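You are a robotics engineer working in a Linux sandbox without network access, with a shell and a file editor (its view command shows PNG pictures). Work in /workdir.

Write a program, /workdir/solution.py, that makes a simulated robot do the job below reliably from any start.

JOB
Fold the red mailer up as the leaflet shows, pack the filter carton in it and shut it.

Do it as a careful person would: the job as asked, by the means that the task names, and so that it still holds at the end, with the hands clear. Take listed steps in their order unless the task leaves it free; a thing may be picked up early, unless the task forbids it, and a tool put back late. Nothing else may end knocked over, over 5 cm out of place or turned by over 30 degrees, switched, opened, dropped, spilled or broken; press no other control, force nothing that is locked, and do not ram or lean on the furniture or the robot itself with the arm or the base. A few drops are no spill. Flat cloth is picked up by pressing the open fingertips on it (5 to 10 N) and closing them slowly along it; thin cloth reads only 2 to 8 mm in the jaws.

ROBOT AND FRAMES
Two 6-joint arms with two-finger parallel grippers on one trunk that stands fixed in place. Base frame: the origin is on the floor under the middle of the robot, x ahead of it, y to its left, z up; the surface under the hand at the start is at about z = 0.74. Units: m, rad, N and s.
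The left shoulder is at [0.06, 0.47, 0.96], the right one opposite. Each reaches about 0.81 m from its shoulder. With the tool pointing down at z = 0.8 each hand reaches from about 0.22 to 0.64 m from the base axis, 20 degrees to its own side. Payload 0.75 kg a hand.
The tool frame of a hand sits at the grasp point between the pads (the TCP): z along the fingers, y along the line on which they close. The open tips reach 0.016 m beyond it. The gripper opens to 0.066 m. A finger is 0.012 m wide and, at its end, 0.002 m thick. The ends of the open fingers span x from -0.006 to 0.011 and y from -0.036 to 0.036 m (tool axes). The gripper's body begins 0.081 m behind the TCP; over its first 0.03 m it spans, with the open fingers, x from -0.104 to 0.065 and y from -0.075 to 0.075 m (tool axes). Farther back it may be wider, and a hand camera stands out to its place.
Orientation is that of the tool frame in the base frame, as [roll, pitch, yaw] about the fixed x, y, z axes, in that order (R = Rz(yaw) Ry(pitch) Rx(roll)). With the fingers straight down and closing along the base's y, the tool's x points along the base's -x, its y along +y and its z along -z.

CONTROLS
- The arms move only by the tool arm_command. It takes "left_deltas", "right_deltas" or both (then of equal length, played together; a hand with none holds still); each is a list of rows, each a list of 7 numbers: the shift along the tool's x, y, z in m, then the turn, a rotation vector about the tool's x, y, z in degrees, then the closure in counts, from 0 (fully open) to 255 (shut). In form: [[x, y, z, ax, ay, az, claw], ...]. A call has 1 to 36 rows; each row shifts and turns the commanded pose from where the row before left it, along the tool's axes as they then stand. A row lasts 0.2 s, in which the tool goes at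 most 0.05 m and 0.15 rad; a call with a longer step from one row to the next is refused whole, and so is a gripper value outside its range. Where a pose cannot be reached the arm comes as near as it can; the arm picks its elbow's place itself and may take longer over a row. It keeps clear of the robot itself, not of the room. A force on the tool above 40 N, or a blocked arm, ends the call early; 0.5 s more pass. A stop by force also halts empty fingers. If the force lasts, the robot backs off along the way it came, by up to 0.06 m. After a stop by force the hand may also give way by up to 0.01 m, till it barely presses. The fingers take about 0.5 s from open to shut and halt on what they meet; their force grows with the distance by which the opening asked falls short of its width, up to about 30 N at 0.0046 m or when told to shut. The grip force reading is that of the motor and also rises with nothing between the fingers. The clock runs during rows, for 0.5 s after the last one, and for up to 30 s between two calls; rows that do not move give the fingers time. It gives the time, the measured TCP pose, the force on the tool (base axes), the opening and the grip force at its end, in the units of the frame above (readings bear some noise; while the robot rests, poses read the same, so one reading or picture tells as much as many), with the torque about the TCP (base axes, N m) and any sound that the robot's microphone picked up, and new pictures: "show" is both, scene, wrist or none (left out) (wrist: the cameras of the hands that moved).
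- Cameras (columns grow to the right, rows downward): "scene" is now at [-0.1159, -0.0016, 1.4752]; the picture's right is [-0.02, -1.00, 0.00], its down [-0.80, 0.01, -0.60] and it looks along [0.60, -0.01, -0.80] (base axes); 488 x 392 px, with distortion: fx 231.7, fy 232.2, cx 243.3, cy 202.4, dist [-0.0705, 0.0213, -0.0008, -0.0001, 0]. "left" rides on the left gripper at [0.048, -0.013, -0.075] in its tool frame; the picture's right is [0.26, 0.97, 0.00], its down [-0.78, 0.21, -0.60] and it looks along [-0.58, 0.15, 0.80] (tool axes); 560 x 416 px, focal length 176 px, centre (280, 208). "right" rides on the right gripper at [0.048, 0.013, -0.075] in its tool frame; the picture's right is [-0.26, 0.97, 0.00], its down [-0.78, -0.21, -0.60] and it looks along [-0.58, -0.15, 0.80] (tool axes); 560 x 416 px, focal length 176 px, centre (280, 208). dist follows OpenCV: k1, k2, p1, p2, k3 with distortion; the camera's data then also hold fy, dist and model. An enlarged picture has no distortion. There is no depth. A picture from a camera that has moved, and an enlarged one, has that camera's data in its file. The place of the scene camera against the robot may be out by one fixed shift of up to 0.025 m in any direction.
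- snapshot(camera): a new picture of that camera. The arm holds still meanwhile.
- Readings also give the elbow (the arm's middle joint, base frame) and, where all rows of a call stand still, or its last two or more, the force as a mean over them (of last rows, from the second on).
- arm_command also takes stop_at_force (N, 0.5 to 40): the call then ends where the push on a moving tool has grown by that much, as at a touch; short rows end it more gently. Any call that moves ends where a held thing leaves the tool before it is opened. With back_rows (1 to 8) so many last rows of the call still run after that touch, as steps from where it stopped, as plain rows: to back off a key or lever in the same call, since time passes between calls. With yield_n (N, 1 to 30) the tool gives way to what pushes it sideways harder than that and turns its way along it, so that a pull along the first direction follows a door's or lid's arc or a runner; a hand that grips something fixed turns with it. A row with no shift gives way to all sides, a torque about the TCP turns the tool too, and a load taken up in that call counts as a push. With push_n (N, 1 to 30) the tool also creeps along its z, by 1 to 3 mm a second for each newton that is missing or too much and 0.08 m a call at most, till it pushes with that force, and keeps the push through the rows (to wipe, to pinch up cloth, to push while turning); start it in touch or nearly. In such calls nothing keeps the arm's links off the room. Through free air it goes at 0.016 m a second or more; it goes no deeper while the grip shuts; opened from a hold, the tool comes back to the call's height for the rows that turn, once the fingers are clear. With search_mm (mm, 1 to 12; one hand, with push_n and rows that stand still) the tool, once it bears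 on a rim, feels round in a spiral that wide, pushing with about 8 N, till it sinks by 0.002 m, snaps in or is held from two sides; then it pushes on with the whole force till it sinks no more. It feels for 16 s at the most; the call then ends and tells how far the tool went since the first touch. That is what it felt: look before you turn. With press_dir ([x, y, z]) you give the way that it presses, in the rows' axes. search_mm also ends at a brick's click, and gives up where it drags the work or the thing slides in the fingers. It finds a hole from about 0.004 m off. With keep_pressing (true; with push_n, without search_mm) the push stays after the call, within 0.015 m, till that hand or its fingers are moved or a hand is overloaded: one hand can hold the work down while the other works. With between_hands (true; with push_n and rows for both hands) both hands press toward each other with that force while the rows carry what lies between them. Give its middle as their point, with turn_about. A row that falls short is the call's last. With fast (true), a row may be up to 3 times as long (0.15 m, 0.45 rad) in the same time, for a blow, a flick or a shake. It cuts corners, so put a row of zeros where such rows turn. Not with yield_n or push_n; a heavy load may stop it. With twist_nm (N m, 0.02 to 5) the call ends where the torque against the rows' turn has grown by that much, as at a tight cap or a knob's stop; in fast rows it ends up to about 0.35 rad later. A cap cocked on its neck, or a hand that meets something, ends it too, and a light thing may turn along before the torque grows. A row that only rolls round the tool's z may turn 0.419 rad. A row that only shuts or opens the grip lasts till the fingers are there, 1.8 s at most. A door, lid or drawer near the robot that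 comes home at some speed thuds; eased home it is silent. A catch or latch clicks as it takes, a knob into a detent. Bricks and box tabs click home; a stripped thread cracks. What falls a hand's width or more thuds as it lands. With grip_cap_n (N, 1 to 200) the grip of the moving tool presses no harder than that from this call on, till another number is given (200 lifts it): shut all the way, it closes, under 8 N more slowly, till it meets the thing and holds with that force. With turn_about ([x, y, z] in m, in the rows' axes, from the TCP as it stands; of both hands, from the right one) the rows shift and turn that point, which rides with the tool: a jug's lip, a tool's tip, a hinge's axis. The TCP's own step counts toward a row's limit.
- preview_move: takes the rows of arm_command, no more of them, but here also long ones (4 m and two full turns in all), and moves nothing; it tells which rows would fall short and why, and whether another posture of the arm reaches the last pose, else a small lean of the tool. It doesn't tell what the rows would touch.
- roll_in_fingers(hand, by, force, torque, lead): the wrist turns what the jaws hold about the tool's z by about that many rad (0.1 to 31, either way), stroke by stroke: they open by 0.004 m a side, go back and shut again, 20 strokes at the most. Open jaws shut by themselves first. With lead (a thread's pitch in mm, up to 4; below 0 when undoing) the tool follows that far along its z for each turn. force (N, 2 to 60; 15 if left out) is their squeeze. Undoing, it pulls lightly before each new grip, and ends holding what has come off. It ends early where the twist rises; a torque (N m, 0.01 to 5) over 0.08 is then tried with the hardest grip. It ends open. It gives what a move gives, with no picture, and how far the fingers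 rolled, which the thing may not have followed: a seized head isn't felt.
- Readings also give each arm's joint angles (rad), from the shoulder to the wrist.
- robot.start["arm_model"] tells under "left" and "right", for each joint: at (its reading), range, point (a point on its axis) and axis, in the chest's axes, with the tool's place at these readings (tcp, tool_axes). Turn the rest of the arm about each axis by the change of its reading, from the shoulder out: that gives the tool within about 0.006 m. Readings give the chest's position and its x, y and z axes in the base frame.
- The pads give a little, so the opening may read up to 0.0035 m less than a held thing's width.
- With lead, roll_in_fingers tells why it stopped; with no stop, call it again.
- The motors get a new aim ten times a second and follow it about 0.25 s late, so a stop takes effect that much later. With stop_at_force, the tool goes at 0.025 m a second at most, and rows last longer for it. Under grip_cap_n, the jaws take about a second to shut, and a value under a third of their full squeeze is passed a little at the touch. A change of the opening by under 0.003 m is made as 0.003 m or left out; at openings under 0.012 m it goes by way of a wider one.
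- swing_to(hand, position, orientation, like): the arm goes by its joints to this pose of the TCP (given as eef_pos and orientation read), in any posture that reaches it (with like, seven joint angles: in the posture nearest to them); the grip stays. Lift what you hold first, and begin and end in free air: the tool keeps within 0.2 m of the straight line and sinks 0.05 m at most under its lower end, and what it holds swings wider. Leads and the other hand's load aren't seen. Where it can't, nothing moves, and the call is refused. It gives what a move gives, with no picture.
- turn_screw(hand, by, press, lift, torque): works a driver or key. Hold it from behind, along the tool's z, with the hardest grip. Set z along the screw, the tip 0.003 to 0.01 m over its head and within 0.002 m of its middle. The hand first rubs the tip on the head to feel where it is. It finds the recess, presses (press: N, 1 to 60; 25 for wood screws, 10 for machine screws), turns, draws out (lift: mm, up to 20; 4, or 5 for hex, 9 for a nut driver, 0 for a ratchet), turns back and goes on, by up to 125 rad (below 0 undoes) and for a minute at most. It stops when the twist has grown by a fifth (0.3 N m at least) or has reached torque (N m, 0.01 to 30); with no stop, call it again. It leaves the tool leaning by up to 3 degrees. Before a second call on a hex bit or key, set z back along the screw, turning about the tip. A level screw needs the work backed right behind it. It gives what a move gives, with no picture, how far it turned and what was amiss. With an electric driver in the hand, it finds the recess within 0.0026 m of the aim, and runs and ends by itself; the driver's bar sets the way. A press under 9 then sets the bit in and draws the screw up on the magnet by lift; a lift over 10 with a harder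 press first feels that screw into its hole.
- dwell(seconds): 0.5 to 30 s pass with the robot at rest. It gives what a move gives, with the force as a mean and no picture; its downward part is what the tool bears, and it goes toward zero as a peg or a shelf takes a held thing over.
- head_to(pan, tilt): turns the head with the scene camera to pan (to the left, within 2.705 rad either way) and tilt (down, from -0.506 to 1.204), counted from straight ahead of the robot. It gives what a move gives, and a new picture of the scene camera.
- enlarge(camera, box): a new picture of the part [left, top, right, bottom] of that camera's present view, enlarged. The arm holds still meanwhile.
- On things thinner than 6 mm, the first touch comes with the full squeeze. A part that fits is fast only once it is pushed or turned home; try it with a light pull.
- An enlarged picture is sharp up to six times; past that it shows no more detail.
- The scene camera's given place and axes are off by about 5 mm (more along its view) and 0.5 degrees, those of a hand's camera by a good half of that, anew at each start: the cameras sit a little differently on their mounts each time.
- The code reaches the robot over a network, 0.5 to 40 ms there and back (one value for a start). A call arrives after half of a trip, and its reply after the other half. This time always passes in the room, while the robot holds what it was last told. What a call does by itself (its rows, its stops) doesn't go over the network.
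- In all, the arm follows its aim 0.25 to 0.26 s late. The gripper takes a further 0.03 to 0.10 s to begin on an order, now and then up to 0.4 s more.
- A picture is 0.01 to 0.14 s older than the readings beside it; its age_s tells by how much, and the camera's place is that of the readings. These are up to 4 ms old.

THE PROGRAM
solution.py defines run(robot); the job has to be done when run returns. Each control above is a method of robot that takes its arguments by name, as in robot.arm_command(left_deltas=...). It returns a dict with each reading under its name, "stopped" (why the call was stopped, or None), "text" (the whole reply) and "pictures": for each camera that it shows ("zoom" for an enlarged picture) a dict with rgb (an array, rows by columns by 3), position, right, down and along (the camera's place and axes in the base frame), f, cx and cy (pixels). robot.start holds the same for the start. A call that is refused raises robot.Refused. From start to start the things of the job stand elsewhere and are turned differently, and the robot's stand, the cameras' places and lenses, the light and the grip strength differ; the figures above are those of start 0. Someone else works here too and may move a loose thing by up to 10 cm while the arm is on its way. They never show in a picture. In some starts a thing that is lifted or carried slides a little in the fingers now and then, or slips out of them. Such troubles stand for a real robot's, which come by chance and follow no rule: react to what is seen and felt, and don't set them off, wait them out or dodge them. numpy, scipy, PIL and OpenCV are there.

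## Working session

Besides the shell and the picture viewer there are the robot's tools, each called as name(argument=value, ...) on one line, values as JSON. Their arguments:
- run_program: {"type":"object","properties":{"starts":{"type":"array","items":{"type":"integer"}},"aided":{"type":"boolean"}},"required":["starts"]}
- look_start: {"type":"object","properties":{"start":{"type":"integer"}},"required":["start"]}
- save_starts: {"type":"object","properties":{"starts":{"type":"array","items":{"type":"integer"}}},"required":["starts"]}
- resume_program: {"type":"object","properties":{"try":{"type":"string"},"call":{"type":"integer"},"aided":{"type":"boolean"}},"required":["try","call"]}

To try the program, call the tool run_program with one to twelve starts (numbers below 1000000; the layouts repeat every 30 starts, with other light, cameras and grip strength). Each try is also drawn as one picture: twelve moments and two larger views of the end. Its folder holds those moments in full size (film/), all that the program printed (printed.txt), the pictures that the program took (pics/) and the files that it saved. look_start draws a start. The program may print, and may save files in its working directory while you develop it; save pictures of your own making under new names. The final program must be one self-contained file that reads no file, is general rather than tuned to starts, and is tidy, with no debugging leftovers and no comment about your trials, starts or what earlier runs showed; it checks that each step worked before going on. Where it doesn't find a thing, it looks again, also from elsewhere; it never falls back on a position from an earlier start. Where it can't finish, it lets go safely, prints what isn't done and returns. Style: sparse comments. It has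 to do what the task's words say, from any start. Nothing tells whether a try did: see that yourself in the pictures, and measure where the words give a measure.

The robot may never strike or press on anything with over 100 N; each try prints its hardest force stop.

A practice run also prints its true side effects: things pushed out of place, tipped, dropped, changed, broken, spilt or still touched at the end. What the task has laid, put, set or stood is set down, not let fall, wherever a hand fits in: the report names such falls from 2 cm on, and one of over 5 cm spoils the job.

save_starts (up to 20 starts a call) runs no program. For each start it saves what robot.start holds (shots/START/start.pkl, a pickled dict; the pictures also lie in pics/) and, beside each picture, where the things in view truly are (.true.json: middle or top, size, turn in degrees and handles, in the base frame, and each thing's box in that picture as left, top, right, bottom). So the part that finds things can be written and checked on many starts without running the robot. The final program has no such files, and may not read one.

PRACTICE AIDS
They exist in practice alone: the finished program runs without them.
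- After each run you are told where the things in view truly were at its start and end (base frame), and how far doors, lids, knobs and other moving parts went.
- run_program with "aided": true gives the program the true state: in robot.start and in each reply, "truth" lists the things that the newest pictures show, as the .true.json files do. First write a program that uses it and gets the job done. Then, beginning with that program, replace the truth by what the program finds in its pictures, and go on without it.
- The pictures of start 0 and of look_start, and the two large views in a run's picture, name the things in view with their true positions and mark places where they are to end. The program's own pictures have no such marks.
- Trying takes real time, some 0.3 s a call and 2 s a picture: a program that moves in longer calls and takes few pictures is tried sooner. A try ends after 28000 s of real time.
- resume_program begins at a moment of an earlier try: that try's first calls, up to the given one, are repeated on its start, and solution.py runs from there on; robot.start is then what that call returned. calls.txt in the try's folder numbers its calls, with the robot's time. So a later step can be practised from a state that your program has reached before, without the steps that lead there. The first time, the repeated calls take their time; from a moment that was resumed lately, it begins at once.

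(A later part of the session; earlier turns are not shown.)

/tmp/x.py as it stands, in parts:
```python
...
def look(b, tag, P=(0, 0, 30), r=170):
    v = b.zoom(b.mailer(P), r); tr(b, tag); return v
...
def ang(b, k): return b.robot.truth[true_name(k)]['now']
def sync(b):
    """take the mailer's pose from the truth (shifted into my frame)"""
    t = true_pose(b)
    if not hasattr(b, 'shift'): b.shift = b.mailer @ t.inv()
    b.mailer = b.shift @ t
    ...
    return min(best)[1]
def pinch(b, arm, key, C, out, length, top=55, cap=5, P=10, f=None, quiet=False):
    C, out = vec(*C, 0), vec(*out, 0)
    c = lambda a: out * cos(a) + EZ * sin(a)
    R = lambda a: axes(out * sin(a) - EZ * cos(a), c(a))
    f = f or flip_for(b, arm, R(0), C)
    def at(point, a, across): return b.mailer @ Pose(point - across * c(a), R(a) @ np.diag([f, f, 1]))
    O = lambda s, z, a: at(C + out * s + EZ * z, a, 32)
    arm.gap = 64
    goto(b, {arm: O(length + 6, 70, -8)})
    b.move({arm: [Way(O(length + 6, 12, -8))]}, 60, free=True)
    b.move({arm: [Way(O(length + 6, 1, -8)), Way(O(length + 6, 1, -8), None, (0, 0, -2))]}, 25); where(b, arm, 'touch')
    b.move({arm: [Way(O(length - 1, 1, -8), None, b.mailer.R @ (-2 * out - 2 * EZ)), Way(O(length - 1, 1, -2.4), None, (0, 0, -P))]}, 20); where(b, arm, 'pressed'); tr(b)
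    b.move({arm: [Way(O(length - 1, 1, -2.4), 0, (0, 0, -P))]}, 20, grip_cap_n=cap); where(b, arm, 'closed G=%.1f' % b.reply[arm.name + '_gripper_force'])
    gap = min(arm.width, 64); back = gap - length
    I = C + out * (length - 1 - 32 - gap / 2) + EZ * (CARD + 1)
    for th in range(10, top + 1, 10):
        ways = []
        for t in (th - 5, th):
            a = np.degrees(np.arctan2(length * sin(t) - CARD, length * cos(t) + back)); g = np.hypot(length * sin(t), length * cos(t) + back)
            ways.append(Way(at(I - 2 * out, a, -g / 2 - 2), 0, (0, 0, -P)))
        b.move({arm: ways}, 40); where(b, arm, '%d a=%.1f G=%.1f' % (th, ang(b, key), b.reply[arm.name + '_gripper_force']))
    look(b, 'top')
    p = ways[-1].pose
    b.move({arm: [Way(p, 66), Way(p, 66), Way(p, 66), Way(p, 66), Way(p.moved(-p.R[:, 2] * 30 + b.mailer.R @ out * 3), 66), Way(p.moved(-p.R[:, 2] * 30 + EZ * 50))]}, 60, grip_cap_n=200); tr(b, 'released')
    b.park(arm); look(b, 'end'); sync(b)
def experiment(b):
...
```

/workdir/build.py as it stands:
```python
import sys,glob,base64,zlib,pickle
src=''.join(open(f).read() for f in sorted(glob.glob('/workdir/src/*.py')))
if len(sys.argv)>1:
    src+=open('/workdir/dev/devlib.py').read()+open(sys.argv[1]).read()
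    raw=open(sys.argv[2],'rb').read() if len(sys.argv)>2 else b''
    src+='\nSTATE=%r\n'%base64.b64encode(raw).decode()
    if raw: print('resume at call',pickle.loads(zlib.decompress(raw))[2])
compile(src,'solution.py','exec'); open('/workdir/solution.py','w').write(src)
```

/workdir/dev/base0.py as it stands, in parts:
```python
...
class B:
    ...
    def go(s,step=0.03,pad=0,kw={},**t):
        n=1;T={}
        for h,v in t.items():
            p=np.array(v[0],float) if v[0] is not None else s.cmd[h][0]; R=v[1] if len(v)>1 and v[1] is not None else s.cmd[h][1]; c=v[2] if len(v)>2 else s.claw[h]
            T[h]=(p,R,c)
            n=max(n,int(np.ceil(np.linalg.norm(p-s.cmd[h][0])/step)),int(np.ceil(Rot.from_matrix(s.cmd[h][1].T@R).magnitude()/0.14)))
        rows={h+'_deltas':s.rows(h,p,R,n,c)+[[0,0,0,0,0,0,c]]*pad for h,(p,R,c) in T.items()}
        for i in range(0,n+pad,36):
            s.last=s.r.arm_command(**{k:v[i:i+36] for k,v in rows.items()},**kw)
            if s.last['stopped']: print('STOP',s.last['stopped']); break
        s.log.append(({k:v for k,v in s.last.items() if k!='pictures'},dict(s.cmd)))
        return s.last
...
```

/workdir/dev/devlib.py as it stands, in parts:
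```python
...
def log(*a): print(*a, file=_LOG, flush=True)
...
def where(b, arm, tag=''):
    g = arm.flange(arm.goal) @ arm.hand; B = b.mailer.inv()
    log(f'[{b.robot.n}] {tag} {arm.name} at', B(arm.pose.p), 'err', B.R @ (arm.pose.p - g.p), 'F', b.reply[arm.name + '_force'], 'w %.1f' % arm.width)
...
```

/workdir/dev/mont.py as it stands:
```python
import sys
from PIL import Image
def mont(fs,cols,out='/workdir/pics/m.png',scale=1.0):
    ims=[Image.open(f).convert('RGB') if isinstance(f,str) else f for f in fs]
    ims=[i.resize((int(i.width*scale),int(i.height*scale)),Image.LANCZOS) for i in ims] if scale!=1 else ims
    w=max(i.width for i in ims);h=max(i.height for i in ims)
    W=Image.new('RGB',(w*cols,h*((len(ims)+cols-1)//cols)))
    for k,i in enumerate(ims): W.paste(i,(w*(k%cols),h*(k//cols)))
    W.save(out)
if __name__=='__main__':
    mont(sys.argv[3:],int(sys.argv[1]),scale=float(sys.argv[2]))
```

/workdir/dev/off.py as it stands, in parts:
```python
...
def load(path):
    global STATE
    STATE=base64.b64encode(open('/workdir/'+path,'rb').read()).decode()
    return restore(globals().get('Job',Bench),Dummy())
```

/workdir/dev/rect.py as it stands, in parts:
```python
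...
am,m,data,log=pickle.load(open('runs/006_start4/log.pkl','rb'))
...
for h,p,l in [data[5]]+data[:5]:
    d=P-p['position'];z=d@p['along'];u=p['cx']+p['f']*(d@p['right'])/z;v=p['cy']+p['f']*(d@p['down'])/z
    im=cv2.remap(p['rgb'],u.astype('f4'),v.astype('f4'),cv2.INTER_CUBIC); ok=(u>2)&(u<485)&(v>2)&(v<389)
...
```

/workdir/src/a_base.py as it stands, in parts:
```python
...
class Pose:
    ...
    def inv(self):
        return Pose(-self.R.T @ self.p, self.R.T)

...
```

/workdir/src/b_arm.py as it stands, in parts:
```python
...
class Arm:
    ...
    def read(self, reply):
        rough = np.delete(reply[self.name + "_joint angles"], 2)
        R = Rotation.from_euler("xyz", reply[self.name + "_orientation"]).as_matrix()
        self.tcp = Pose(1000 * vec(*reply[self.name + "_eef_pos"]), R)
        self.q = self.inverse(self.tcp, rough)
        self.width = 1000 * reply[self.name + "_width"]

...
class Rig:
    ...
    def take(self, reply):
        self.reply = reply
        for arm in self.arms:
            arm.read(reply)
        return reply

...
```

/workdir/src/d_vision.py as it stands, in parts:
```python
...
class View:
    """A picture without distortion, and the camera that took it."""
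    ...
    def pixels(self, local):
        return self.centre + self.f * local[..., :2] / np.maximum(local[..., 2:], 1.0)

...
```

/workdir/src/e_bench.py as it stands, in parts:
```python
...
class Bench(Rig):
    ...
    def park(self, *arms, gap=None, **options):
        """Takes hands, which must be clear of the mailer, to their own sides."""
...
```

```bash
cd /workdir; cat dev/rect.py dev/base0.py | head -70; cat > /tmp/a.py <<'E'
import pickle,numpy as np,cv2,json,glob
ims=[]
for s in range(30):
    st=pickle.load(open(f'/workdir/shots/{s}/start.pkl','rb')); p=st['pictures']['scene']
    xs=np.arange(0.80,0.12,-0.0025); ys=np.arange(0.42,-0.42,-0.0025)
    G=np.stack([*np.meshgrid(xs,ys,indexing='ij'),np.full((len(xs),len(ys)),0.74)],-1)-p['position']
    L=np.stack([G@p[k] for k in('right','down','along')],-1)
    K=np.array([[p['f'],0,p['cx']],[0,p.get('fy',p['f']),p['cy']],[0,0,1]])
    uv=cv2.projectPoints(L.reshape(-1,3),np.zeros(3),np.zeros(3),K,np.array(p['dist']))[0].reshape(len(xs),len(ys),2).astype(np.float32)
    im=cv2.remap(p['rgb'],uv[...,0],uv[...,1],cv2.INTER_LINEAR); im=np.clip(im*(110/np.median(im)*.75),0,255).astype(np.uint8)
    for x in (0.2,0.6): cv2.line(im,(0,int((0.8-x)/.0025)),(999,int((0.8-x)/.0025)),(0,255,0),1)
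    for y in (-0.2,0.2): cv2.line(im,(int((0.42-y)/.0025),0),(int((0.42-y)/.0025),999),(0,255,0),1)
    cv2.putText(im,str(s),(5,265),0,0.8,(255,255,0),2); ims.append(im)
M=np.vstack([np.hstack(ims[i:i+6]) for i in range(0,30,6)])
cv2.imwrite('/workdir/pics/m.png',M[...,::-1]); print(M.shape)
E
python3 /tmp/a.py
```

```text
import pickle,numpy as np,cv2
exec(open('dev/base0.py').read())
am,m,data,log=pickle.load(open('runs/006_start4/log.pkl','rb'))
seen=set()
for l,c in log:
    for ln in l['text'].split('\n'):
        k=ln.split(':')[0]
        if k not in l and k[:25] not in seen: seen.add(k[:25]); print(ln[:400])
Rb=Rz(m['yaw']); c=np.array(m['centre']); c[2]=0.7425
S=4
xs,ys=np.meshgrid(np.arange(-215*S,215*S)/S,np.arange(265*S,-120*S,-1)/S)
P=c+(np.stack([xs,ys,0*xs],-1)/1000)@Rb.T
out=np.zeros(xs.shape+(3,),np.uint8)
for h,p,l in [data[5]]+data[:5]:
    d=P-p['position'];z=d@p['along'];u=p['cx']+p['f']*(d@p['right'])/z;v=p['cy']+p['f']*(d@p['down'])/z
    im=cv2.remap(p['rgb'],u.astype('f4'),v.astype('f4'),cv2.INTER_CUBIC); ok=(u>2)&(u<485)&(v>2)&(v<389)
    out[ok]=im[ok]
cv2.imwrite('pics/rect.png',out[...,::-1])
import numpy as np, pickle, time
from scipy.spatial.transform import Rotation as Rot
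np.set_printoptions(precision=4, suppress=True, linewidth=200)
DOWN=np.array([[-1.,0,0],[0,1,0],[0,0,-1]])
def Rz(d): return Rot.from_euler('z',d,degrees=True).as_matrix()
def Ry(d): return Rot.from_euler('y',d,degrees=True).as_matrix()
def Rx(d): return Rot.from_euler('x',d,degrees=True).as_matrix()
class B:
    def __init__(s,robot):
        s.r=robot; s.last=robot.start; s.log=[]
        s.cmd={h:s.meas(h) for h in('left','right')}; s.claw={'left':0,'right':0}
    def meas(s,h):
        return np.array(s.last[h+'_eef_pos']),Rot.from_euler('xyz',s.last[h+'_orientation']).as_matrix()
    def rows(s,h,p,R,n,claw):
        p0,R0=s.cmd[h]; rv=Rot.from_matrix(R0.T@R).as_rotvec(); out=[]
        Rc=R0
        for i in range(n):
            out.append([*(Rc.T@(p-p0)/n),*np.degrees(rv/n),claw]); Rc=Rc@Rot.from_rotvec(rv/n).as_matrix()
        s.cmd[h]=(p,R); s.claw[h]=claw
        return [[float(v) for v in r] for r in out]
    def go(s,step=0.03,pad=0,kw={},**t):
        n=1;T={}
        for h,v in t.items():
            p=np.array(v[0],float) if v[0] is not None else s.cmd[h][0]; R=v[1] if len(v)>1 and v[1] is not None else s.cmd[h][1]; c=v[2] if len(v)>2 else s.claw[h]
            T[h]=(p,R,c)
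            n=max(n,int(np.ceil(np.linalg.norm(p-s.cmd[h][0])/step)),int(np.ceil(Rot.from_matrix(s.cmd[h][1].T@R).magnitude()/0.14)))
        rows={h+'_deltas':s.rows(h,p,R,n,c)+[[0,0,0,0,0,0,c]]*pad for h,(p,R,c) in T.items()}
        for i in range(0,n+pad,36):
            s.last=s.r.arm_command(**{k:v[i:i+36] for k,v in rows.items()},**kw)
            if s.last['stopped']: print('STOP',s.last['stopped']); break
        s.log.append(({k:v for k,v in s.last.items() if k!='pictures'},dict(s.cmd)))
        return s.last
    def show(s,h,tag=''):
        p,R=s.meas(h); pc,Rc=s.cmd[h]
        print(tag,h,'t=%.1f'%s.last['time_s'],'p',p,'err',np.round((p-pc)*1000,1),'rot',np.round(np.degrees(Rot.from_matrix(R@Rc.T).as_rotvec()),1),'F',s.last[h+'_force'],'w',s.last[h+'_width'])
    def truth(s,tag='',names=None):
        T={t['name']:t for t in s.last.get('truth',[])} if not isinstance(s.last.get('truth'),dict) else {t['name']:t for t in s.last['truth']['things']}
        m=T.get('red mailer')
        print('   T',tag,(m['centre'],m['yaw'],m['tilt']) if m else None,{n[11:]:t['now'] for n,t in T.items() if 'now' in t and abs(t['now'])>0.5})
        return T
    def zoom(s,P,sz=45):
        c=s.scene; p=np.array(P)-c['position']
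        u=c['cx']+c['f']*(p@c['right'])/(p@c['along']); v=c['cy']+c['f']*(p@c['down'])/(p@c['along'])
        return s.r.enlarge(camera='scene',box=[int(u-sz*1.245),int(v-sz),int(u+sz*1.245),int(v+sz)])
def frame(z,y):
    z=np.array(z,float);z/=np.linalg.norm(z);y=np.array(y,float);y-=z*(y@z);y/=np.linalg.norm(y)
    return np.column_stack([np.cross(y,z),y,z])
(1360, 2016, 3)
```

View /workdir/pics/m.png

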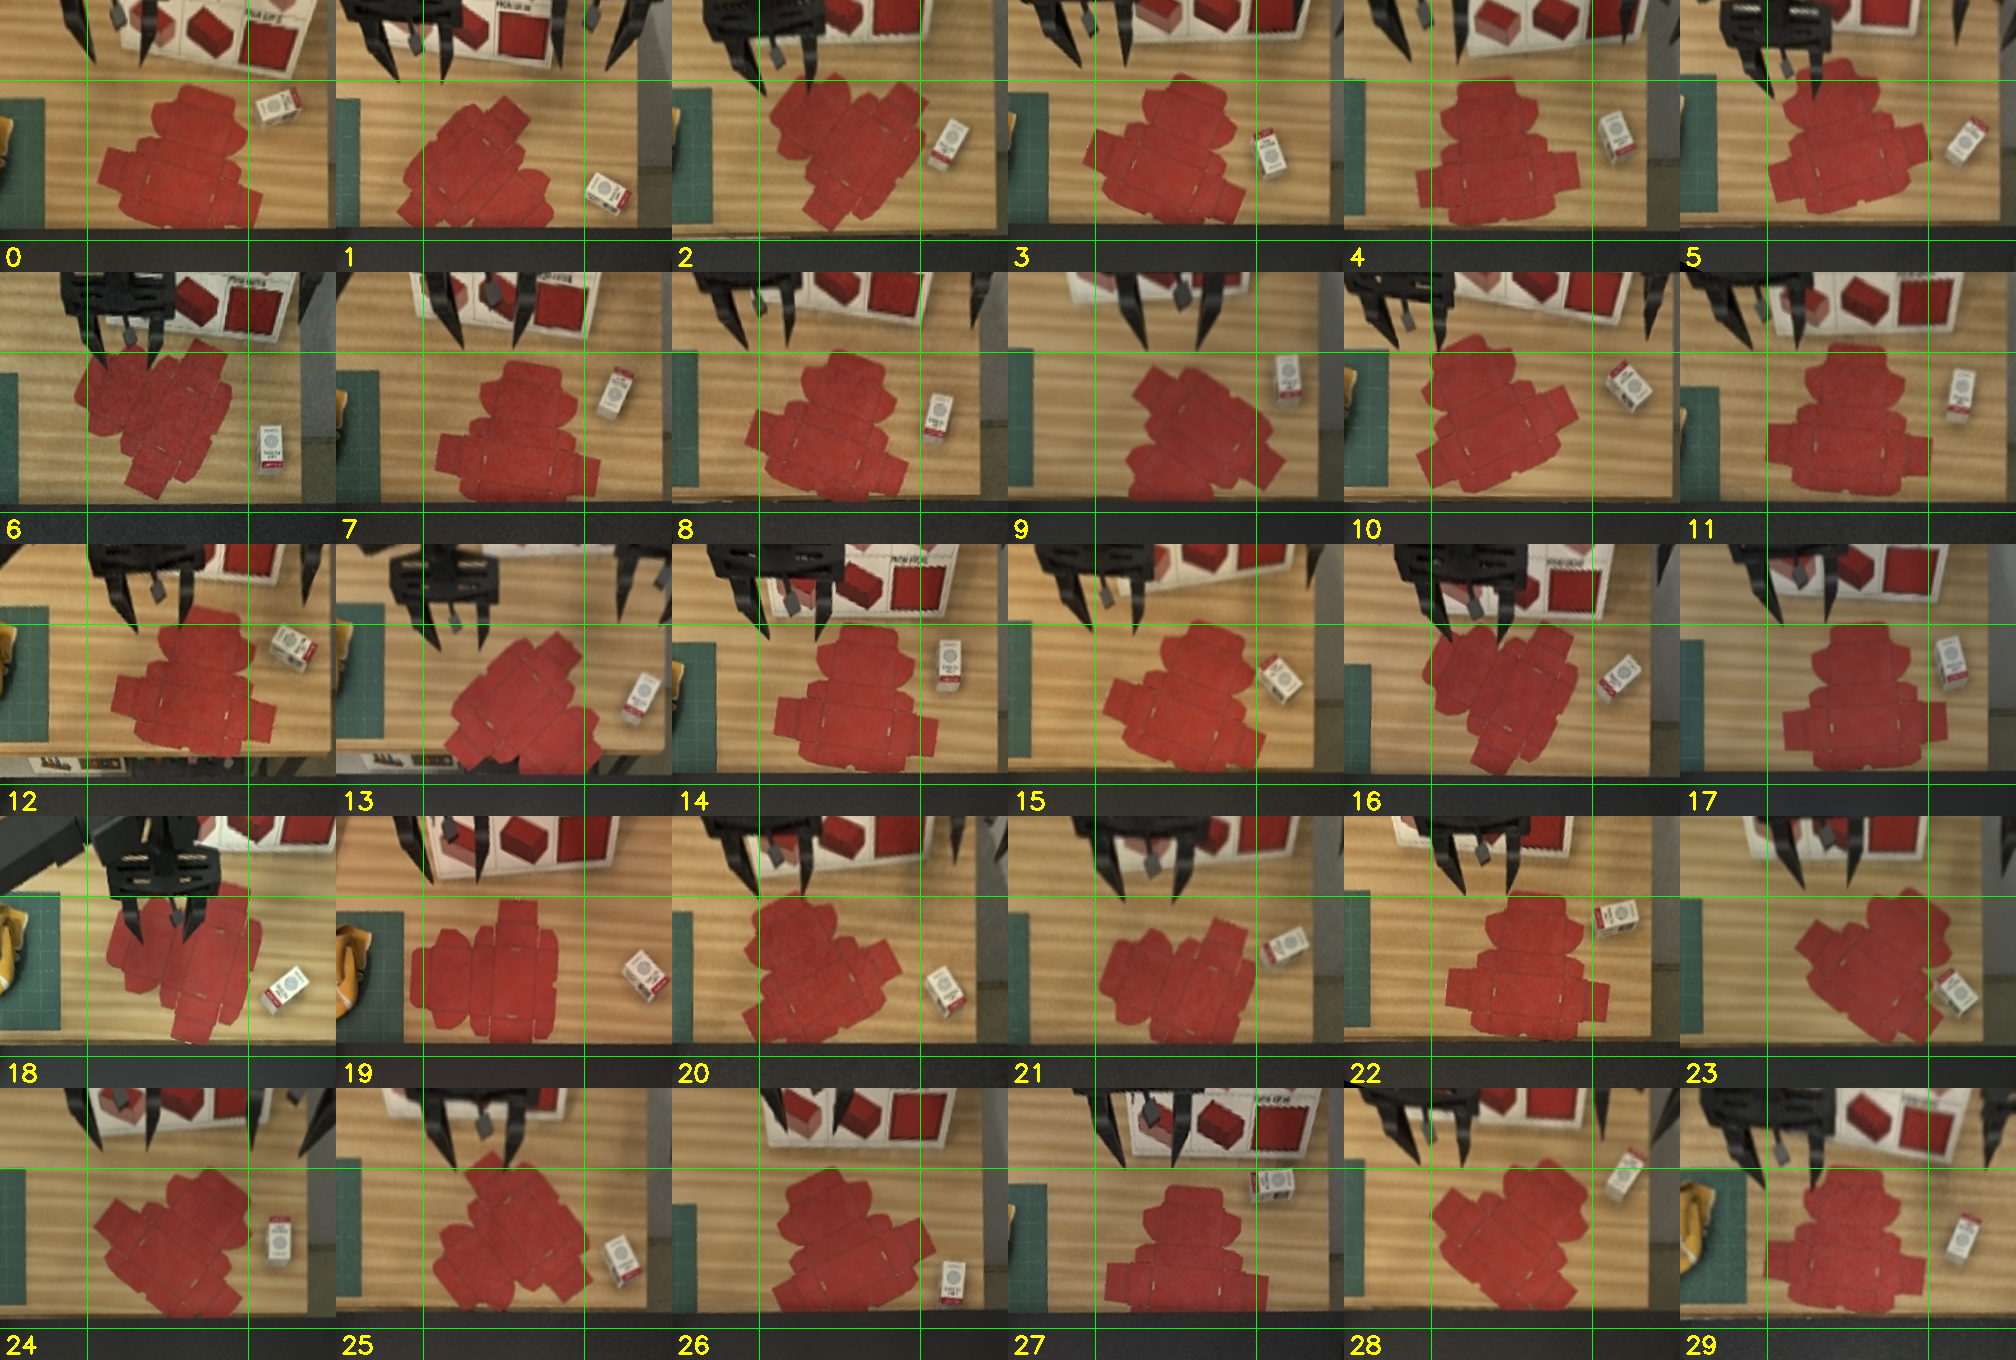

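```bash
cd /workdir
cat > dev/x5.py <<'E'
def experiment(b):
    L, R = b.left, b.right
    sync(b)
    for a in ((L, ('inner', -1), (-148.2, -25), (-1, 0), 51.1, 60, 3, 8),
        (R, ('inner', 1), (148.2, 20), (1, 0), 51.1, 60, 8, 12),
        (L, 'front', (-70, -51.5), (0, -1), 53, 60, 5, 12),
        (R, 'back', (93, 51.5), (0, 1), 50.3, 60, 8, 15)):
        log('------', a[1:])
        try: pinch(b, *a)
        except Failure as e:
            log(e); b.park(a[0], gap=66, grip_cap_n=200); look(b, 'x'); sync(b)
E
cat dev/xlib.py dev/x5.py > /tmp/x.py; python3 build.py /tmp/x.py runs/015_start11/ck_cal.pkl
```

```text
resume at call 29
```

resume_program(try="015_start11", call=29, aided=true)

```text
start 11: the program ran to its end; ended at 179 s after 59 calls; force stops 0; side effects: parcel right side is still touched; picture: runs/018_start11/film.png
truly, at the start (base frame, m): red mailer middle [0.344, -0.007, 0.741], turned -95.0 degrees; filter carton middle [0.462, -0.269, 0.754], turned 82.0 degrees; red mailer inside top [0.348, -0.007, 0.743], turned -95.0 degrees; red mailer left outer wall middle [0.354, 0.108, 0.741], turned to -0.0 degrees (shut 90.0, open 0.0); red mailer left wall top middle [0.356, 0.138, 0.741], turned to -0.0 degrees (shut 90.0, open 0.0); red mailer left front ear middle [0.277, 0.107, 0.741], turned to -0.0 degrees (shut 90.0, open 0.0); red mailer left inner wall middle [0.359, 0.167, 0.741], turned to -0.0 degrees (shut 90.0, open 0.0); red mailer left back ear middle [0.429, 0.094, 0.741], turned to 0.0 degrees (shut 90.0, open 0.0); red mailer front wall middle [0.266, 0.0, 0.741], turned to 0.0 degrees (shut 90.0, open 0.0); red mailer back wall middle [0.422, -0.013, 0.741], turned to -0.0 degrees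 (shut 90.0, open 0.0); red mailer right inner wall middle [0.329, -0.18, 0.741], turned to -0.0 degrees (shut 90.0, open 0.0); red mailer left lid wing middle [0.507, 0.076, 0.741], turned to 0.0 degrees (shut 90.0, open 0.0); red mailer right wall top middle [0.331, -0.151, 0.741], turned to -0.0 degrees (shut 90.0, open 0.0); red mailer lid middle [0.498, -0.02, 0.741], turned to -0.0 degrees (shut 90.0, open 0.0); red mailer right back ear middle [0.411, -0.12, 0.741], turned to 0.0 degrees (shut 90.0, open 0.0); red mailer right outer wall middle [0.334, -0.121, 0.741], turned to -0.0 degrees (shut 90.0, open 0.0)
truly, at the end (base frame, m): red mailer middle [0.406, -0.245, 0.99], turned -176.0 degrees; filter carton middle [0.462, -0.269, 0.754], turned 82.0 degrees; red mailer inside top [0.406, -0.248, 0.987], turned -176.0 degrees; red mailer right back ear middle [0.298, -0.289, 0.93], turned to 0.4 degrees (shut 90.0, open 0.0); red mailer right outer wall middle [0.292, -0.251, 0.997], turned to -4.6 degrees (shut 90.0, open 0.0); red mailer right wall top middle [0.262, -0.251, 0.998], turned to 0.8 degrees (shut 90.0, open 0.0); red mailer right inner wall middle [0.233, -0.253, 1.0], turned to 4.4 degrees (shut 90.0, open 0.0); red mailer back wall middle [0.404, -0.282, 0.922], turned to -0.0 degrees (shut 90.0, open 0.0); red mailer right lid wing middle [0.307, -0.326, 0.861], turned to 0.1 degrees (shut 90.0, open 0.0); red mailer right front ear middle [0.301, -0.215, 1.064], turned to 0.3 degrees (shut 90.0, open 0.0); red mailer lid middle [0.402, -0.319, 0.855], turned to -0.0 degrees (shut 90.0, open 0.0); red mailer front wall middle [0.408, -0.207, 1.058], turned to 0.0 degrees (shut 90.0, open 0.0); red mailer tuck flap middle [0.401, -0.354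, 0.791], turned to -0.0 degrees (shut 90.0, open 0.0); red mailer left back ear middle [0.511, -0.274, 0.916], turned to 0.0 degrees (shut 90.0, open 0.0); red mailer left outer wall middle [0.521, -0.237, 0.983], turned to 0.0 degrees (shut 90.0, open 0.0); red mailer left lid wing middle [0.498, -0.313, 0.848], turned to 0.1 degrees (shut 90.0, open 0.0)
truly, parts that move: red mailer left outer wall turns from 90 (shut) to 0 (open) degrees: -0 at the start, -0.1 to 0.2 on the way, 0 at the end; red mailer left wall top turns from 90 (shut) to 0 (open) degrees: -0 at the start, -0 to 9.8 on the way, 0.9 at the end; red mailer left front ear turns from 90 (shut) to 0 (open) degrees: -0 at the start, -0 to 0.3 on the way, 0.3 at the end; red mailer left inner wall turns from 90 (shut) to 0 (open) degrees: -0 at the start, -0.2 to 8.9 on the way, -0.1 at the end; red mailer left back ear turns from 90 (shut) to 0 (open) degrees: 0 at the start, 0 to 0 on the way, 0 at the end; red mailer front wall turns from 90 (shut) to 0 (open) degrees: 0 at the start, 0 to 9.5 on the way, 0 at the end; red mailer back wall turns from 90 (shut) to 0 (open) degrees: -0 at the start, -0.1 to 0.9 on the way, -0 at the end; red mailer right inner wall turns from 90 (shut) to 0 (open) degrees: -0 at the start, -0.3 to 14.7 on the way, 4.4 at the end
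```

```bash
cd /workdir; D=$(ls -d runs/* | tail -1); echo $D; cat $D/log.txt
```

```text
runs/018_start11
------ (('inner', -1), (-148.2, -25), (-1, 0), 51.1, 60, 3, 8)
[32] touch left at [-172.7  -26.4    4.5] err [ 1.  -1.4 -0.9] F [1.0, 0.8, 9.9] w 66.1
[33] pressed left at [-164.6  -25.6    1.4] err [ 1.7 -0.6 -0.9] F [-2.7, 1.6, 6.5] w 65.8
[33]  | box [344.  -8. 741.] -95.0 0  
[34] closed G=4.1 left at [-165.1  -25.4    1.3] err [ 1.2 -0.4 -1. ] F [-2.7, 2.6, 9.3] w 64.0
[35] 10 a=4.3 G=3.9 left at [-164.9  -25.7    5.6] err [ 1.2 -0.7 -1.4] F [-3.4, 3.6, 7.5] w 63.7
[36] 20 a=8.9 G=1.7 left at [-163.9  -25.5   10.1] err [ 1.1 -0.5 -1.5] F [-2.6, 5.5, 7.0] w 63.3
[37] 30 a=-0.1 G=0.0 left at [-162.  -27.   12.] err [ 1.2 -2.  -4.1] F [-0.8, 1.6, 1.2] w 40.6
[38] 40 a=-0.1 G=0.1 left at [-159.2  -29.3   14.6] err [ 1.4 -4.3 -5.5] F [-2.5, 4.9, 1.1] w 25.5
[39] 50 a=-0.1 G=0.0 left at [-155.9  -29.4   17.3] err [ 1.5 -4.4 -6.4] F [-3.2, 5.7, 2.3] w 5.3
[40] 60 a=-0.1 G=11.5 left at [-150.9  -29.4   20.1] err [ 2.7 -4.4 -6.6] F [-3.0, 6.2, 2.1] w 0.0
[41] top | box [344.  -8. 742.] -95.0 0  
[42] released | box [345. -11. 742.] -95.0 0  Ltop=1
[44] end | box [345. -11. 742.] -95.0 0  Ltop=1
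------ (('inner', 1), (148.2, 20), (1, 0), 51.1, 60, 8, 12)
[47] touch right at [173.5  18.9   4.9] err [-0.1 -1.1 -0.5] F [1.2, 0.0, 8.9] w 66.1
[48] pressed right at [168.3  20.1   1.5] err [ 2.   0.1 -0.9] F [-2.8, -4.4, 13.4] w 66.1
[48]  | box [345. -11. 742.] -95.0 0  Ltop=1?
[49] closed G=5.8 right at [168.   20.1   1.5] err [ 1.7  0.1 -0.8] F [-2.8, -6.1, 12.6] w 64.8
[50] 10 a=5.2 G=9.3 right at [167.3  19.9   6.4] err [ 1.2 -0.1 -0.6] F [-4.4, -6.3, 14.2] w 64.0
[51] 20 a=9.9 G=6.9 right at [166.2  19.8  10.9] err [ 1.2 -0.2 -0.8] F [-2.7, -6.2, 12.3] w 63.7
[52] 30 a=14.7 G=4.8 right at [164.7  19.8  15.3] err [ 1.4 -0.2 -0.8] F [-2.8, -7.8, 12.4] w 62.6
[53] 40 a=4.2 G=0.1 right at [162.1  19.8  17.9] err [ 1.4 -0.2 -2.2] F [-1.5, -7.5, 9.5] w 55.6
[54] 50 a=4.2 G=0.0 right at [156.7  15.7  14.5] err [-0.7 -4.3 -9.2] F [-3.6, -5.1, 2.6] w 31.8
[55] 60 a=4.2 G=0.1 right at [152.5  14.6  15.4] err [ -1.   -5.4 -11.3] F [-4.2, -6.7, 3.4] w 10.9
[56] top | box [344. -10. 742.] -95.0 0  Ltop=1? Rinner=4
[57] released | box [346.  -8. 742.] -95.0 0  Ltop=1? Rtop=1 Rinner=4
[59] end | box [346.  -8. 742.] -95.0 0  Ltop=1 Rtop=1 Rinner=4
------ ('front', (-70, -51.5), (0, -1), 53, 60, 5, 12)
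[62] touch left at [-73.5 -80.4   4.8] err [-3.5 -1.6 -0.7] F [-1.0, 5.7, 7.8] w 65.5
[63] pressed left at [-71.  -69.6   1.6] err [-1.   1.9 -0.7] F [-2.4, 4.3, 10.6] w 65.8
[63]  | box [348.  -8. 741.] -95.0 0  Ltop=1 Rtop=1 Rinner=4?
[64] closed G=7.2 left at [-70.8 -69.7   1.8] err [-0.8  1.8 -0.5] F [-2.1, 4.7, 9.9] w 64.0
[65] 10 a=9.5 G=5.8 left at [-70.7 -69.5   6.1] err [-0.7  1.8 -1. ] F [-3.7, 4.9, 9.5] w 64.0
[66] 20 a=0.1 G=0.7 left at [-71.7 -65.5   9.2] err [-1.7  4.7 -2.8] F [0.4, 2.8, 7.3] w 46.9
[67] 30 a=0.1 G=0.0 left at [-75.4 -66.7   7.9] err [-5.4  1.6 -8.7] F [-1.9, 2.6, 2.5] w 19.9
[68] 40 a=0.1 G=6.7 left at [-76.5 -63.7  10. ] err [ -6.5   1.9 -10.8] F [-4.2, 5.0, 2.2] w 0.0
[69] 50 a=0.1 G=6.1 left at [-76.5 -59.1  11.9] err [ -6.5   3.2 -12.6] F [-4.5, 5.4, 0.7] w 0.0
the left arm cannot reach where it has to go
[72] x | box [346.  -9. 741.] -95.0 0  Rinner=4
------ ('back', (93, 51.5), (0, 1), 50.3, 60, 8, 15)
[75] touch right at [91.9 74.5  5.3] err [-1.1 -1.6 -0.2] F [-3.2, -4.1, 5.1] w 66.1
[76] pressed right at [93.1 67.7  1.9] err [ 0.1 -1.1 -0.4] F [6.2, 5.7, 5.8] w 66.1
[76]  | box [345.  -8. 742.] -96.0 0  Rinner=4
[77] closed G=4.8 right at [95.1 68.2  2.6] err [ 2.1 -0.7  0.3] F [3.2, 2.3, 3.8] w 44.8
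[78] 10 a=0.1 G=0.8 right at [95.  61.9  5.2] err [ 2.  -6.7 -1.9] F [0.4, 2.6, 5.6] w 24.8
[79] 20 a=0.0 G=13.5 right at [97.7 59.7  3.9] err [ 4.7 -7.9 -7.9] F [2.5, 3.7, 0.4] w 0.0
[80] 30 a=0.0 G=14.2 right at [101.   58.    4.1] err [  8.   -7.7 -12.2] F [3.3, 3.7, -0.9] w 0.0
[81] 40 a=0.0 G=14.0 right at [101.9  55.6   4.1] err [  8.9  -7.5 -16.4] F [1.0, 1.2, 2.9] w 0.0
[82] 50 a=0.0 G=13.8 right at [104.4  52.2   4.6] err [ 11.4  -7.5 -19.5] F [1.1, 0.1, 1.0] w 0.0
[83] 60 a=-0.1 G=14.0 right at [97.6 53.  23.7] err [ 4.6 -2.7 -3.4] F [-4.8, -10.4, 23.3] w 0.0
[84] top | box [346.  -5. 742.] -96.0 0  Rinner=4
[85] released | box [320.   0. 788.] -95.0 6  Router=-6 Rinner=4
[88] end | box [ 406. -245.  990.] -176.0 61  Router=-5 Rinner=4
done: calls 88 real 176
```

```bash
cd /workdir; python3 - <<'E'
s=open('dev/xlib.py').read()
s=s.replace("""    for th in range(10, top + 1, 10):
        ways = []
        for t in (th - 5, th):""","""    def peek():
        if quiet: return
        v = View(b.robot.snapshot(camera=arm.name)['pictures'][arm.name]) if not hasattr(arm, 'v') else arm.v
        arm.v = v; u = v.pixels(v.told.inv()(arm.tcp0((3.5, f * 31, 14))))
        b.robot.enlarge(camera=arm.name, box=[int(u[0] - 47), int(u[1] - 35), int(u[0] + 47), int(u[1] + 35)])
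    arm.tcp0 = arm.tcp; peek()
    for th in range(step, top + 1, step):
        ways = []
        for t in (th - step / 2, th):""").replace("quiet=False","quiet=False, step=4")
s=s.replace("""b.reply[arm.name + '_gripper_force']))
    look(b, 'top')""","""b.reply[arm.name + '_gripper_force']))
        if th <= 32: peek()
        if th == 8 and not quiet: b.take(b.robot.dwell(seconds=5)); where(b, arm, 'dwell a=%.1f' % ang(b, key))
        if arm.width < 45: break
    look(b, 'top')""")
open('dev/xlib.py','w').write(s)
E
cat > dev/x5.py <<'E'
def experiment(b):
    L, R = b.left, b.right
    sync(b)
    for a in ((L, 'front', (-70, -51.5), (0, -1), 53, 48, 12, 18), (R, ('inner', 1), (148.2, 20), (1, 0), 51.1, 60, 14, 18, None, True, 10)):
        log('------', a[1:])
        try: pinch(b, *a)
        except Failure as e:
            log(e); b.park(a[0], gap=66, grip_cap_n=200); look(b, 'x'); sync(b)
E
cat dev/xlib.py dev/x5.py > /tmp/x.py; python3 build.py /tmp/x.py runs/015_start11/ck_cal.pkl
```

```text
resume at call 29
```

resume_program(try="015_start11", call=29, aided=true)

```text
start 11: the program ran to its end; ended at 131 s after 40 calls; force stops 0; side effects: none; picture: runs/019_start11/film.png
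truly, at the start (base frame, m): red mailer middle [0.344, -0.007, 0.741], turned -95.0 degrees; filter carton middle [0.462, -0.269, 0.754], turned 82.0 degrees; red mailer inside top [0.348, -0.007, 0.743], turned -95.0 degrees; red mailer left outer wall middle [0.354, 0.108, 0.741], turned to -0.0 degrees (shut 90.0, open 0.0); red mailer left wall top middle [0.356, 0.138, 0.741], turned to -0.0 degrees (shut 90.0, open 0.0); red mailer left front ear middle [0.277, 0.107, 0.741], turned to -0.0 degrees (shut 90.0, open 0.0); red mailer left inner wall middle [0.359, 0.167, 0.741], turned to -0.0 degrees (shut 90.0, open 0.0); red mailer left back ear middle [0.429, 0.094, 0.741], turned to 0.0 degrees (shut 90.0, open 0.0); red mailer front wall middle [0.266, 0.0, 0.741], turned to 0.0 degrees (shut 90.0, open 0.0); red mailer back wall middle [0.422, -0.013, 0.741], turned to -0.0 degrees (shut 90.0, open 0.0); red mailer right inner wall middle [0.329, -0.18, 0.741], turned to -0.0 degrees (shut 90.0, open 0.0); red mailer left lid wing middle [0.507, 0.076, 0.741], turned to 0.0 degrees (shut 90.0, open 0.0); red mailer right wall top middle [0.331, -0.151, 0.741], turned to -0.0 degrees (shut 90.0, open 0.0); red mailer lid middle [0.498, -0.02, 0.741], turned to -0.0 degrees (shut 90.0, open 0.0); red mailer right back ear middle [0.411, -0.12, 0.741], turned to 0.0 degrees (shut 90.0, open 0.0); red mailer right outer wall middle [0.334, -0.121, 0.741], turned to -0.0 degrees (shut 90.0, open 0.0)
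truly, at the end (base frame, m): red mailer middle [0.347, 0.007, 0.742], turned -95.0 degrees; filter carton middle [0.462, -0.269, 0.754], turned 82.0 degrees; red mailer inside top [0.351, 0.007, 0.743], turned -95.0 degrees; red mailer right inner wall middle [0.331, -0.164, 0.75], turned to 19.2 degrees (shut 90.0, open 0.0); red mailer left inner wall middle [0.363, 0.181, 0.742], turned to -0.0 degrees (shut 90.0, open 0.0); hair towel middle [0.326, 0.476, 0.763], its own corners [[0.306, 0.467, 0.745], [0.432, 0.379, 0.748], [0.417, 0.56, 0.745], [0.215, 0.612, 0.745]], 33% lying open; red mailer left wall top middle [0.36, 0.152, 0.742], turned to -0.0 degrees (shut 90.0, open 0.0); red mailer right wall top middle [0.333, -0.137, 0.742], turned to 0.5 degrees (shut 90.0, open 0.0); red mailer left front ear middle [0.281, 0.121, 0.742], turned to 0.2 degrees (shut 90.0, open 0.0); red mailer left outer wall middle [0.358, 0.122, 0.742], turned to 0.0 degrees (shut 90.0, open 0.0); red mailer right outer wall middle [0.336, -0.107, 0.742], turned to -0.0 degrees (shut 90.0, open 0.0); red mailer right front ear middle [0.261, -0.092, 0.742], turned to 0.1 degrees (shut 90.0, open 0.0); red mailer right back ear middle [0.413, -0.106, 0.742], turned to 0.5 degrees (shut 90.0, open 0.0); red mailer left back ear middle [0.433, 0.107, 0.742], turned to 0.2 degrees (shut 90.0, open 0.0); red mailer right lid wing middle [0.492, -0.103, 0.742], turned to 0.1 degrees (shut 90.0, open 0.0); red mailer front wall middle [0.269, 0.015, 0.742], turned to 0.4 degrees (shut 90.0, open 0.0)
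truly, parts that move: red mailer left outer wall turns from 90 (shut) to 0 (open) degrees: -0 at the start, -0 to 0.1 on the way, 0 at the end; red mailer left wall top turns from 90 (shut) to 0 (open) degrees: -0 at the start, -0 to -0 on the way, -0 at the end; red mailer left front ear turns from 90 (shut) to 0 (open) degrees: -0 at the start, -0 to 0.2 on the way, 0.2 at the end; red mailer left inner wall turns from 90 (shut) to 0 (open) degrees: -0 at the start, -0 to -0 on the way, -0 at the end; red mailer left back ear turns from 90 (shut) to 0 (open) degrees: 0 at the start, 0 to 0.2 on the way, 0.2 at the end; red mailer front wall turns from 90 (shut) to 0 (open) degrees: 0 at the start, 0 to 15.5 on the way, 0.4 at the end; red mailer back wall turns from 90 (shut) to 0 (open) degrees: -0 at the start, -0 to 0.1 on the way, 0 at the end; red mailer right inner wall turns from 90 (shut) to 0 (open) degrees: -0 at the start, -0 to 48.2 on the way, 19.2 at the end
```

```bash
cd /workdir; D=$(ls -d runs/* | tail -1); echo $D; cat $D/log.txt; python3 dev/mont.py 3 0.9 $(ls $D/pics/*zoom.png | head -9)
```

```text
runs/019_start11
------ ('front', (-70, -51.5), (0, -1), 53, 48, 12, 18)
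[32] touch left at [-70.  -79.7   4.8] err [ 0.  -0.9 -0.7] F [-0.1, 0.1, 7.7] w 65.8
[33] pressed left at [-70.3 -72.1   1.7] err [-0.3 -0.6 -0.7] F [-2.4, 2.5, 15.6] w 65.8
[33]  | box [344.  -7. 741.] -95.0 0  
[34] closed G=9.6 left at [-70.3 -71.9   1.7] err [-0.3 -0.4 -0.6] F [-1.2, -0.5, 19.0] w 64.8
[37] 4 a=3.9 G=9.5 left at [-70.2 -72.    3.4] err [-0.2 -0.5 -0.9] F [-1.8, 2.8, 14.2] w 64.8
[39] 8 a=8.1 G=10.0 left at [-70.2 -71.6   5.5] err [-0.2 -0.2 -0.7] F [-3.4, 3.2, 15.5] w 64.8
[41] dwell a=8.0 left at [-70.1 -71.5   5.5] err [-0.1 -0.1 -0.7] F [-1.1, -0.2, 17.8] w 64.4
[42] 12 a=11.9 G=9.9 left at [-70.2 -71.1   7.1] err [-0.2 -0.  -1.1] F [-3.2, 0.8, 15.9] w 64.4
[44] 16 a=15.5 G=9.9 left at [-70.5 -70.7   9.2] err [-0.5  0.1 -0.9] F [-0.5, -1.3, 17.5] w 64.0
[46] 20 a=0.1 G=0.4 left at [-71.7 -66.4   9.1] err [-1.7  3.8 -2.9] F [2.3, -2.7, 10.6] w 47.9
[48] 24 a=0.1 G=0.1 left at [-73.1 -64.9   8.9] err [-3.1  4.6 -4.9] F [0.4, 2.1, 6.1] w 35.3
[50] top | box [337.  -3. 741.] -95.0 0  
[51] released | box [344.  -7. 741.] -95.0 0  
[54] end | box [344.  -7. 741.] -95.0 0  
------ (('inner', 1), (148.2, 20), (1, 0), 51.1, 60, 14, 18, None, True, 10)
[57] touch right at [173.7  19.    4.8] err [ 0.1 -1.  -0.6] F [0.1, -1.4, 12.7] w 66.1
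[58] pressed right at [168.9  20.3   1.7] err [ 2.6  0.3 -0.7] F [-2.5, -4.8, 14.5] w 65.8
[58]  | box [344.  -7. 742.] -95.0 0  
[59] closed G=11.3 right at [168.4  20.2   1.7] err [ 2.1  0.2 -0.6] F [-3.1, -4.3, 18.6] w 63.0
[60] 10 a=5.3 G=11.9 right at [168.   20.4   6.2] err [ 2.   0.4 -0.8] F [-3.1, -5.1, 16.2] w 62.6
[61] 20 a=10.5 G=10.4 right at [168.6  20.5  10.8] err [ 3.6  0.5 -0.8] F [-2.9, -9.2, 16.1] w 58.8
[62] 30 a=18.1 G=11.6 right at [166.9  19.7  13.8] err [ 3.7 -0.3 -2.3] F [-2.4, -9.2, 15.4] w 53.2
[63] 40 a=29.8 G=12.0 right at [163.8  19.9  17.3] err [ 3.1 -0.1 -2.9] F [-2.8, -9.7, 17.0] w 52.2
[64] 50 a=39.4 G=12.8 right at [159.4  19.4  19.5] err [ 2.  -0.6 -4.3] F [-3.5, -11.4, 16.3] w 47.9
[65] 60 a=48.2 G=12.3 right at [155.2  19.6  22.2] err [ 1.6 -0.4 -4.5] F [-5.1, -11.8, 15.8] w 47.6
[66] top | box [347.   3. 742.] -96.0 0  Rtop=2 Rinner=48
[67] released | box [347.   7. 742.] -95.0 0  Rinner=19
[69] end | box [347.   7. 742.] -95.0 0  Rinner=19
done: calls 69 real 88
```

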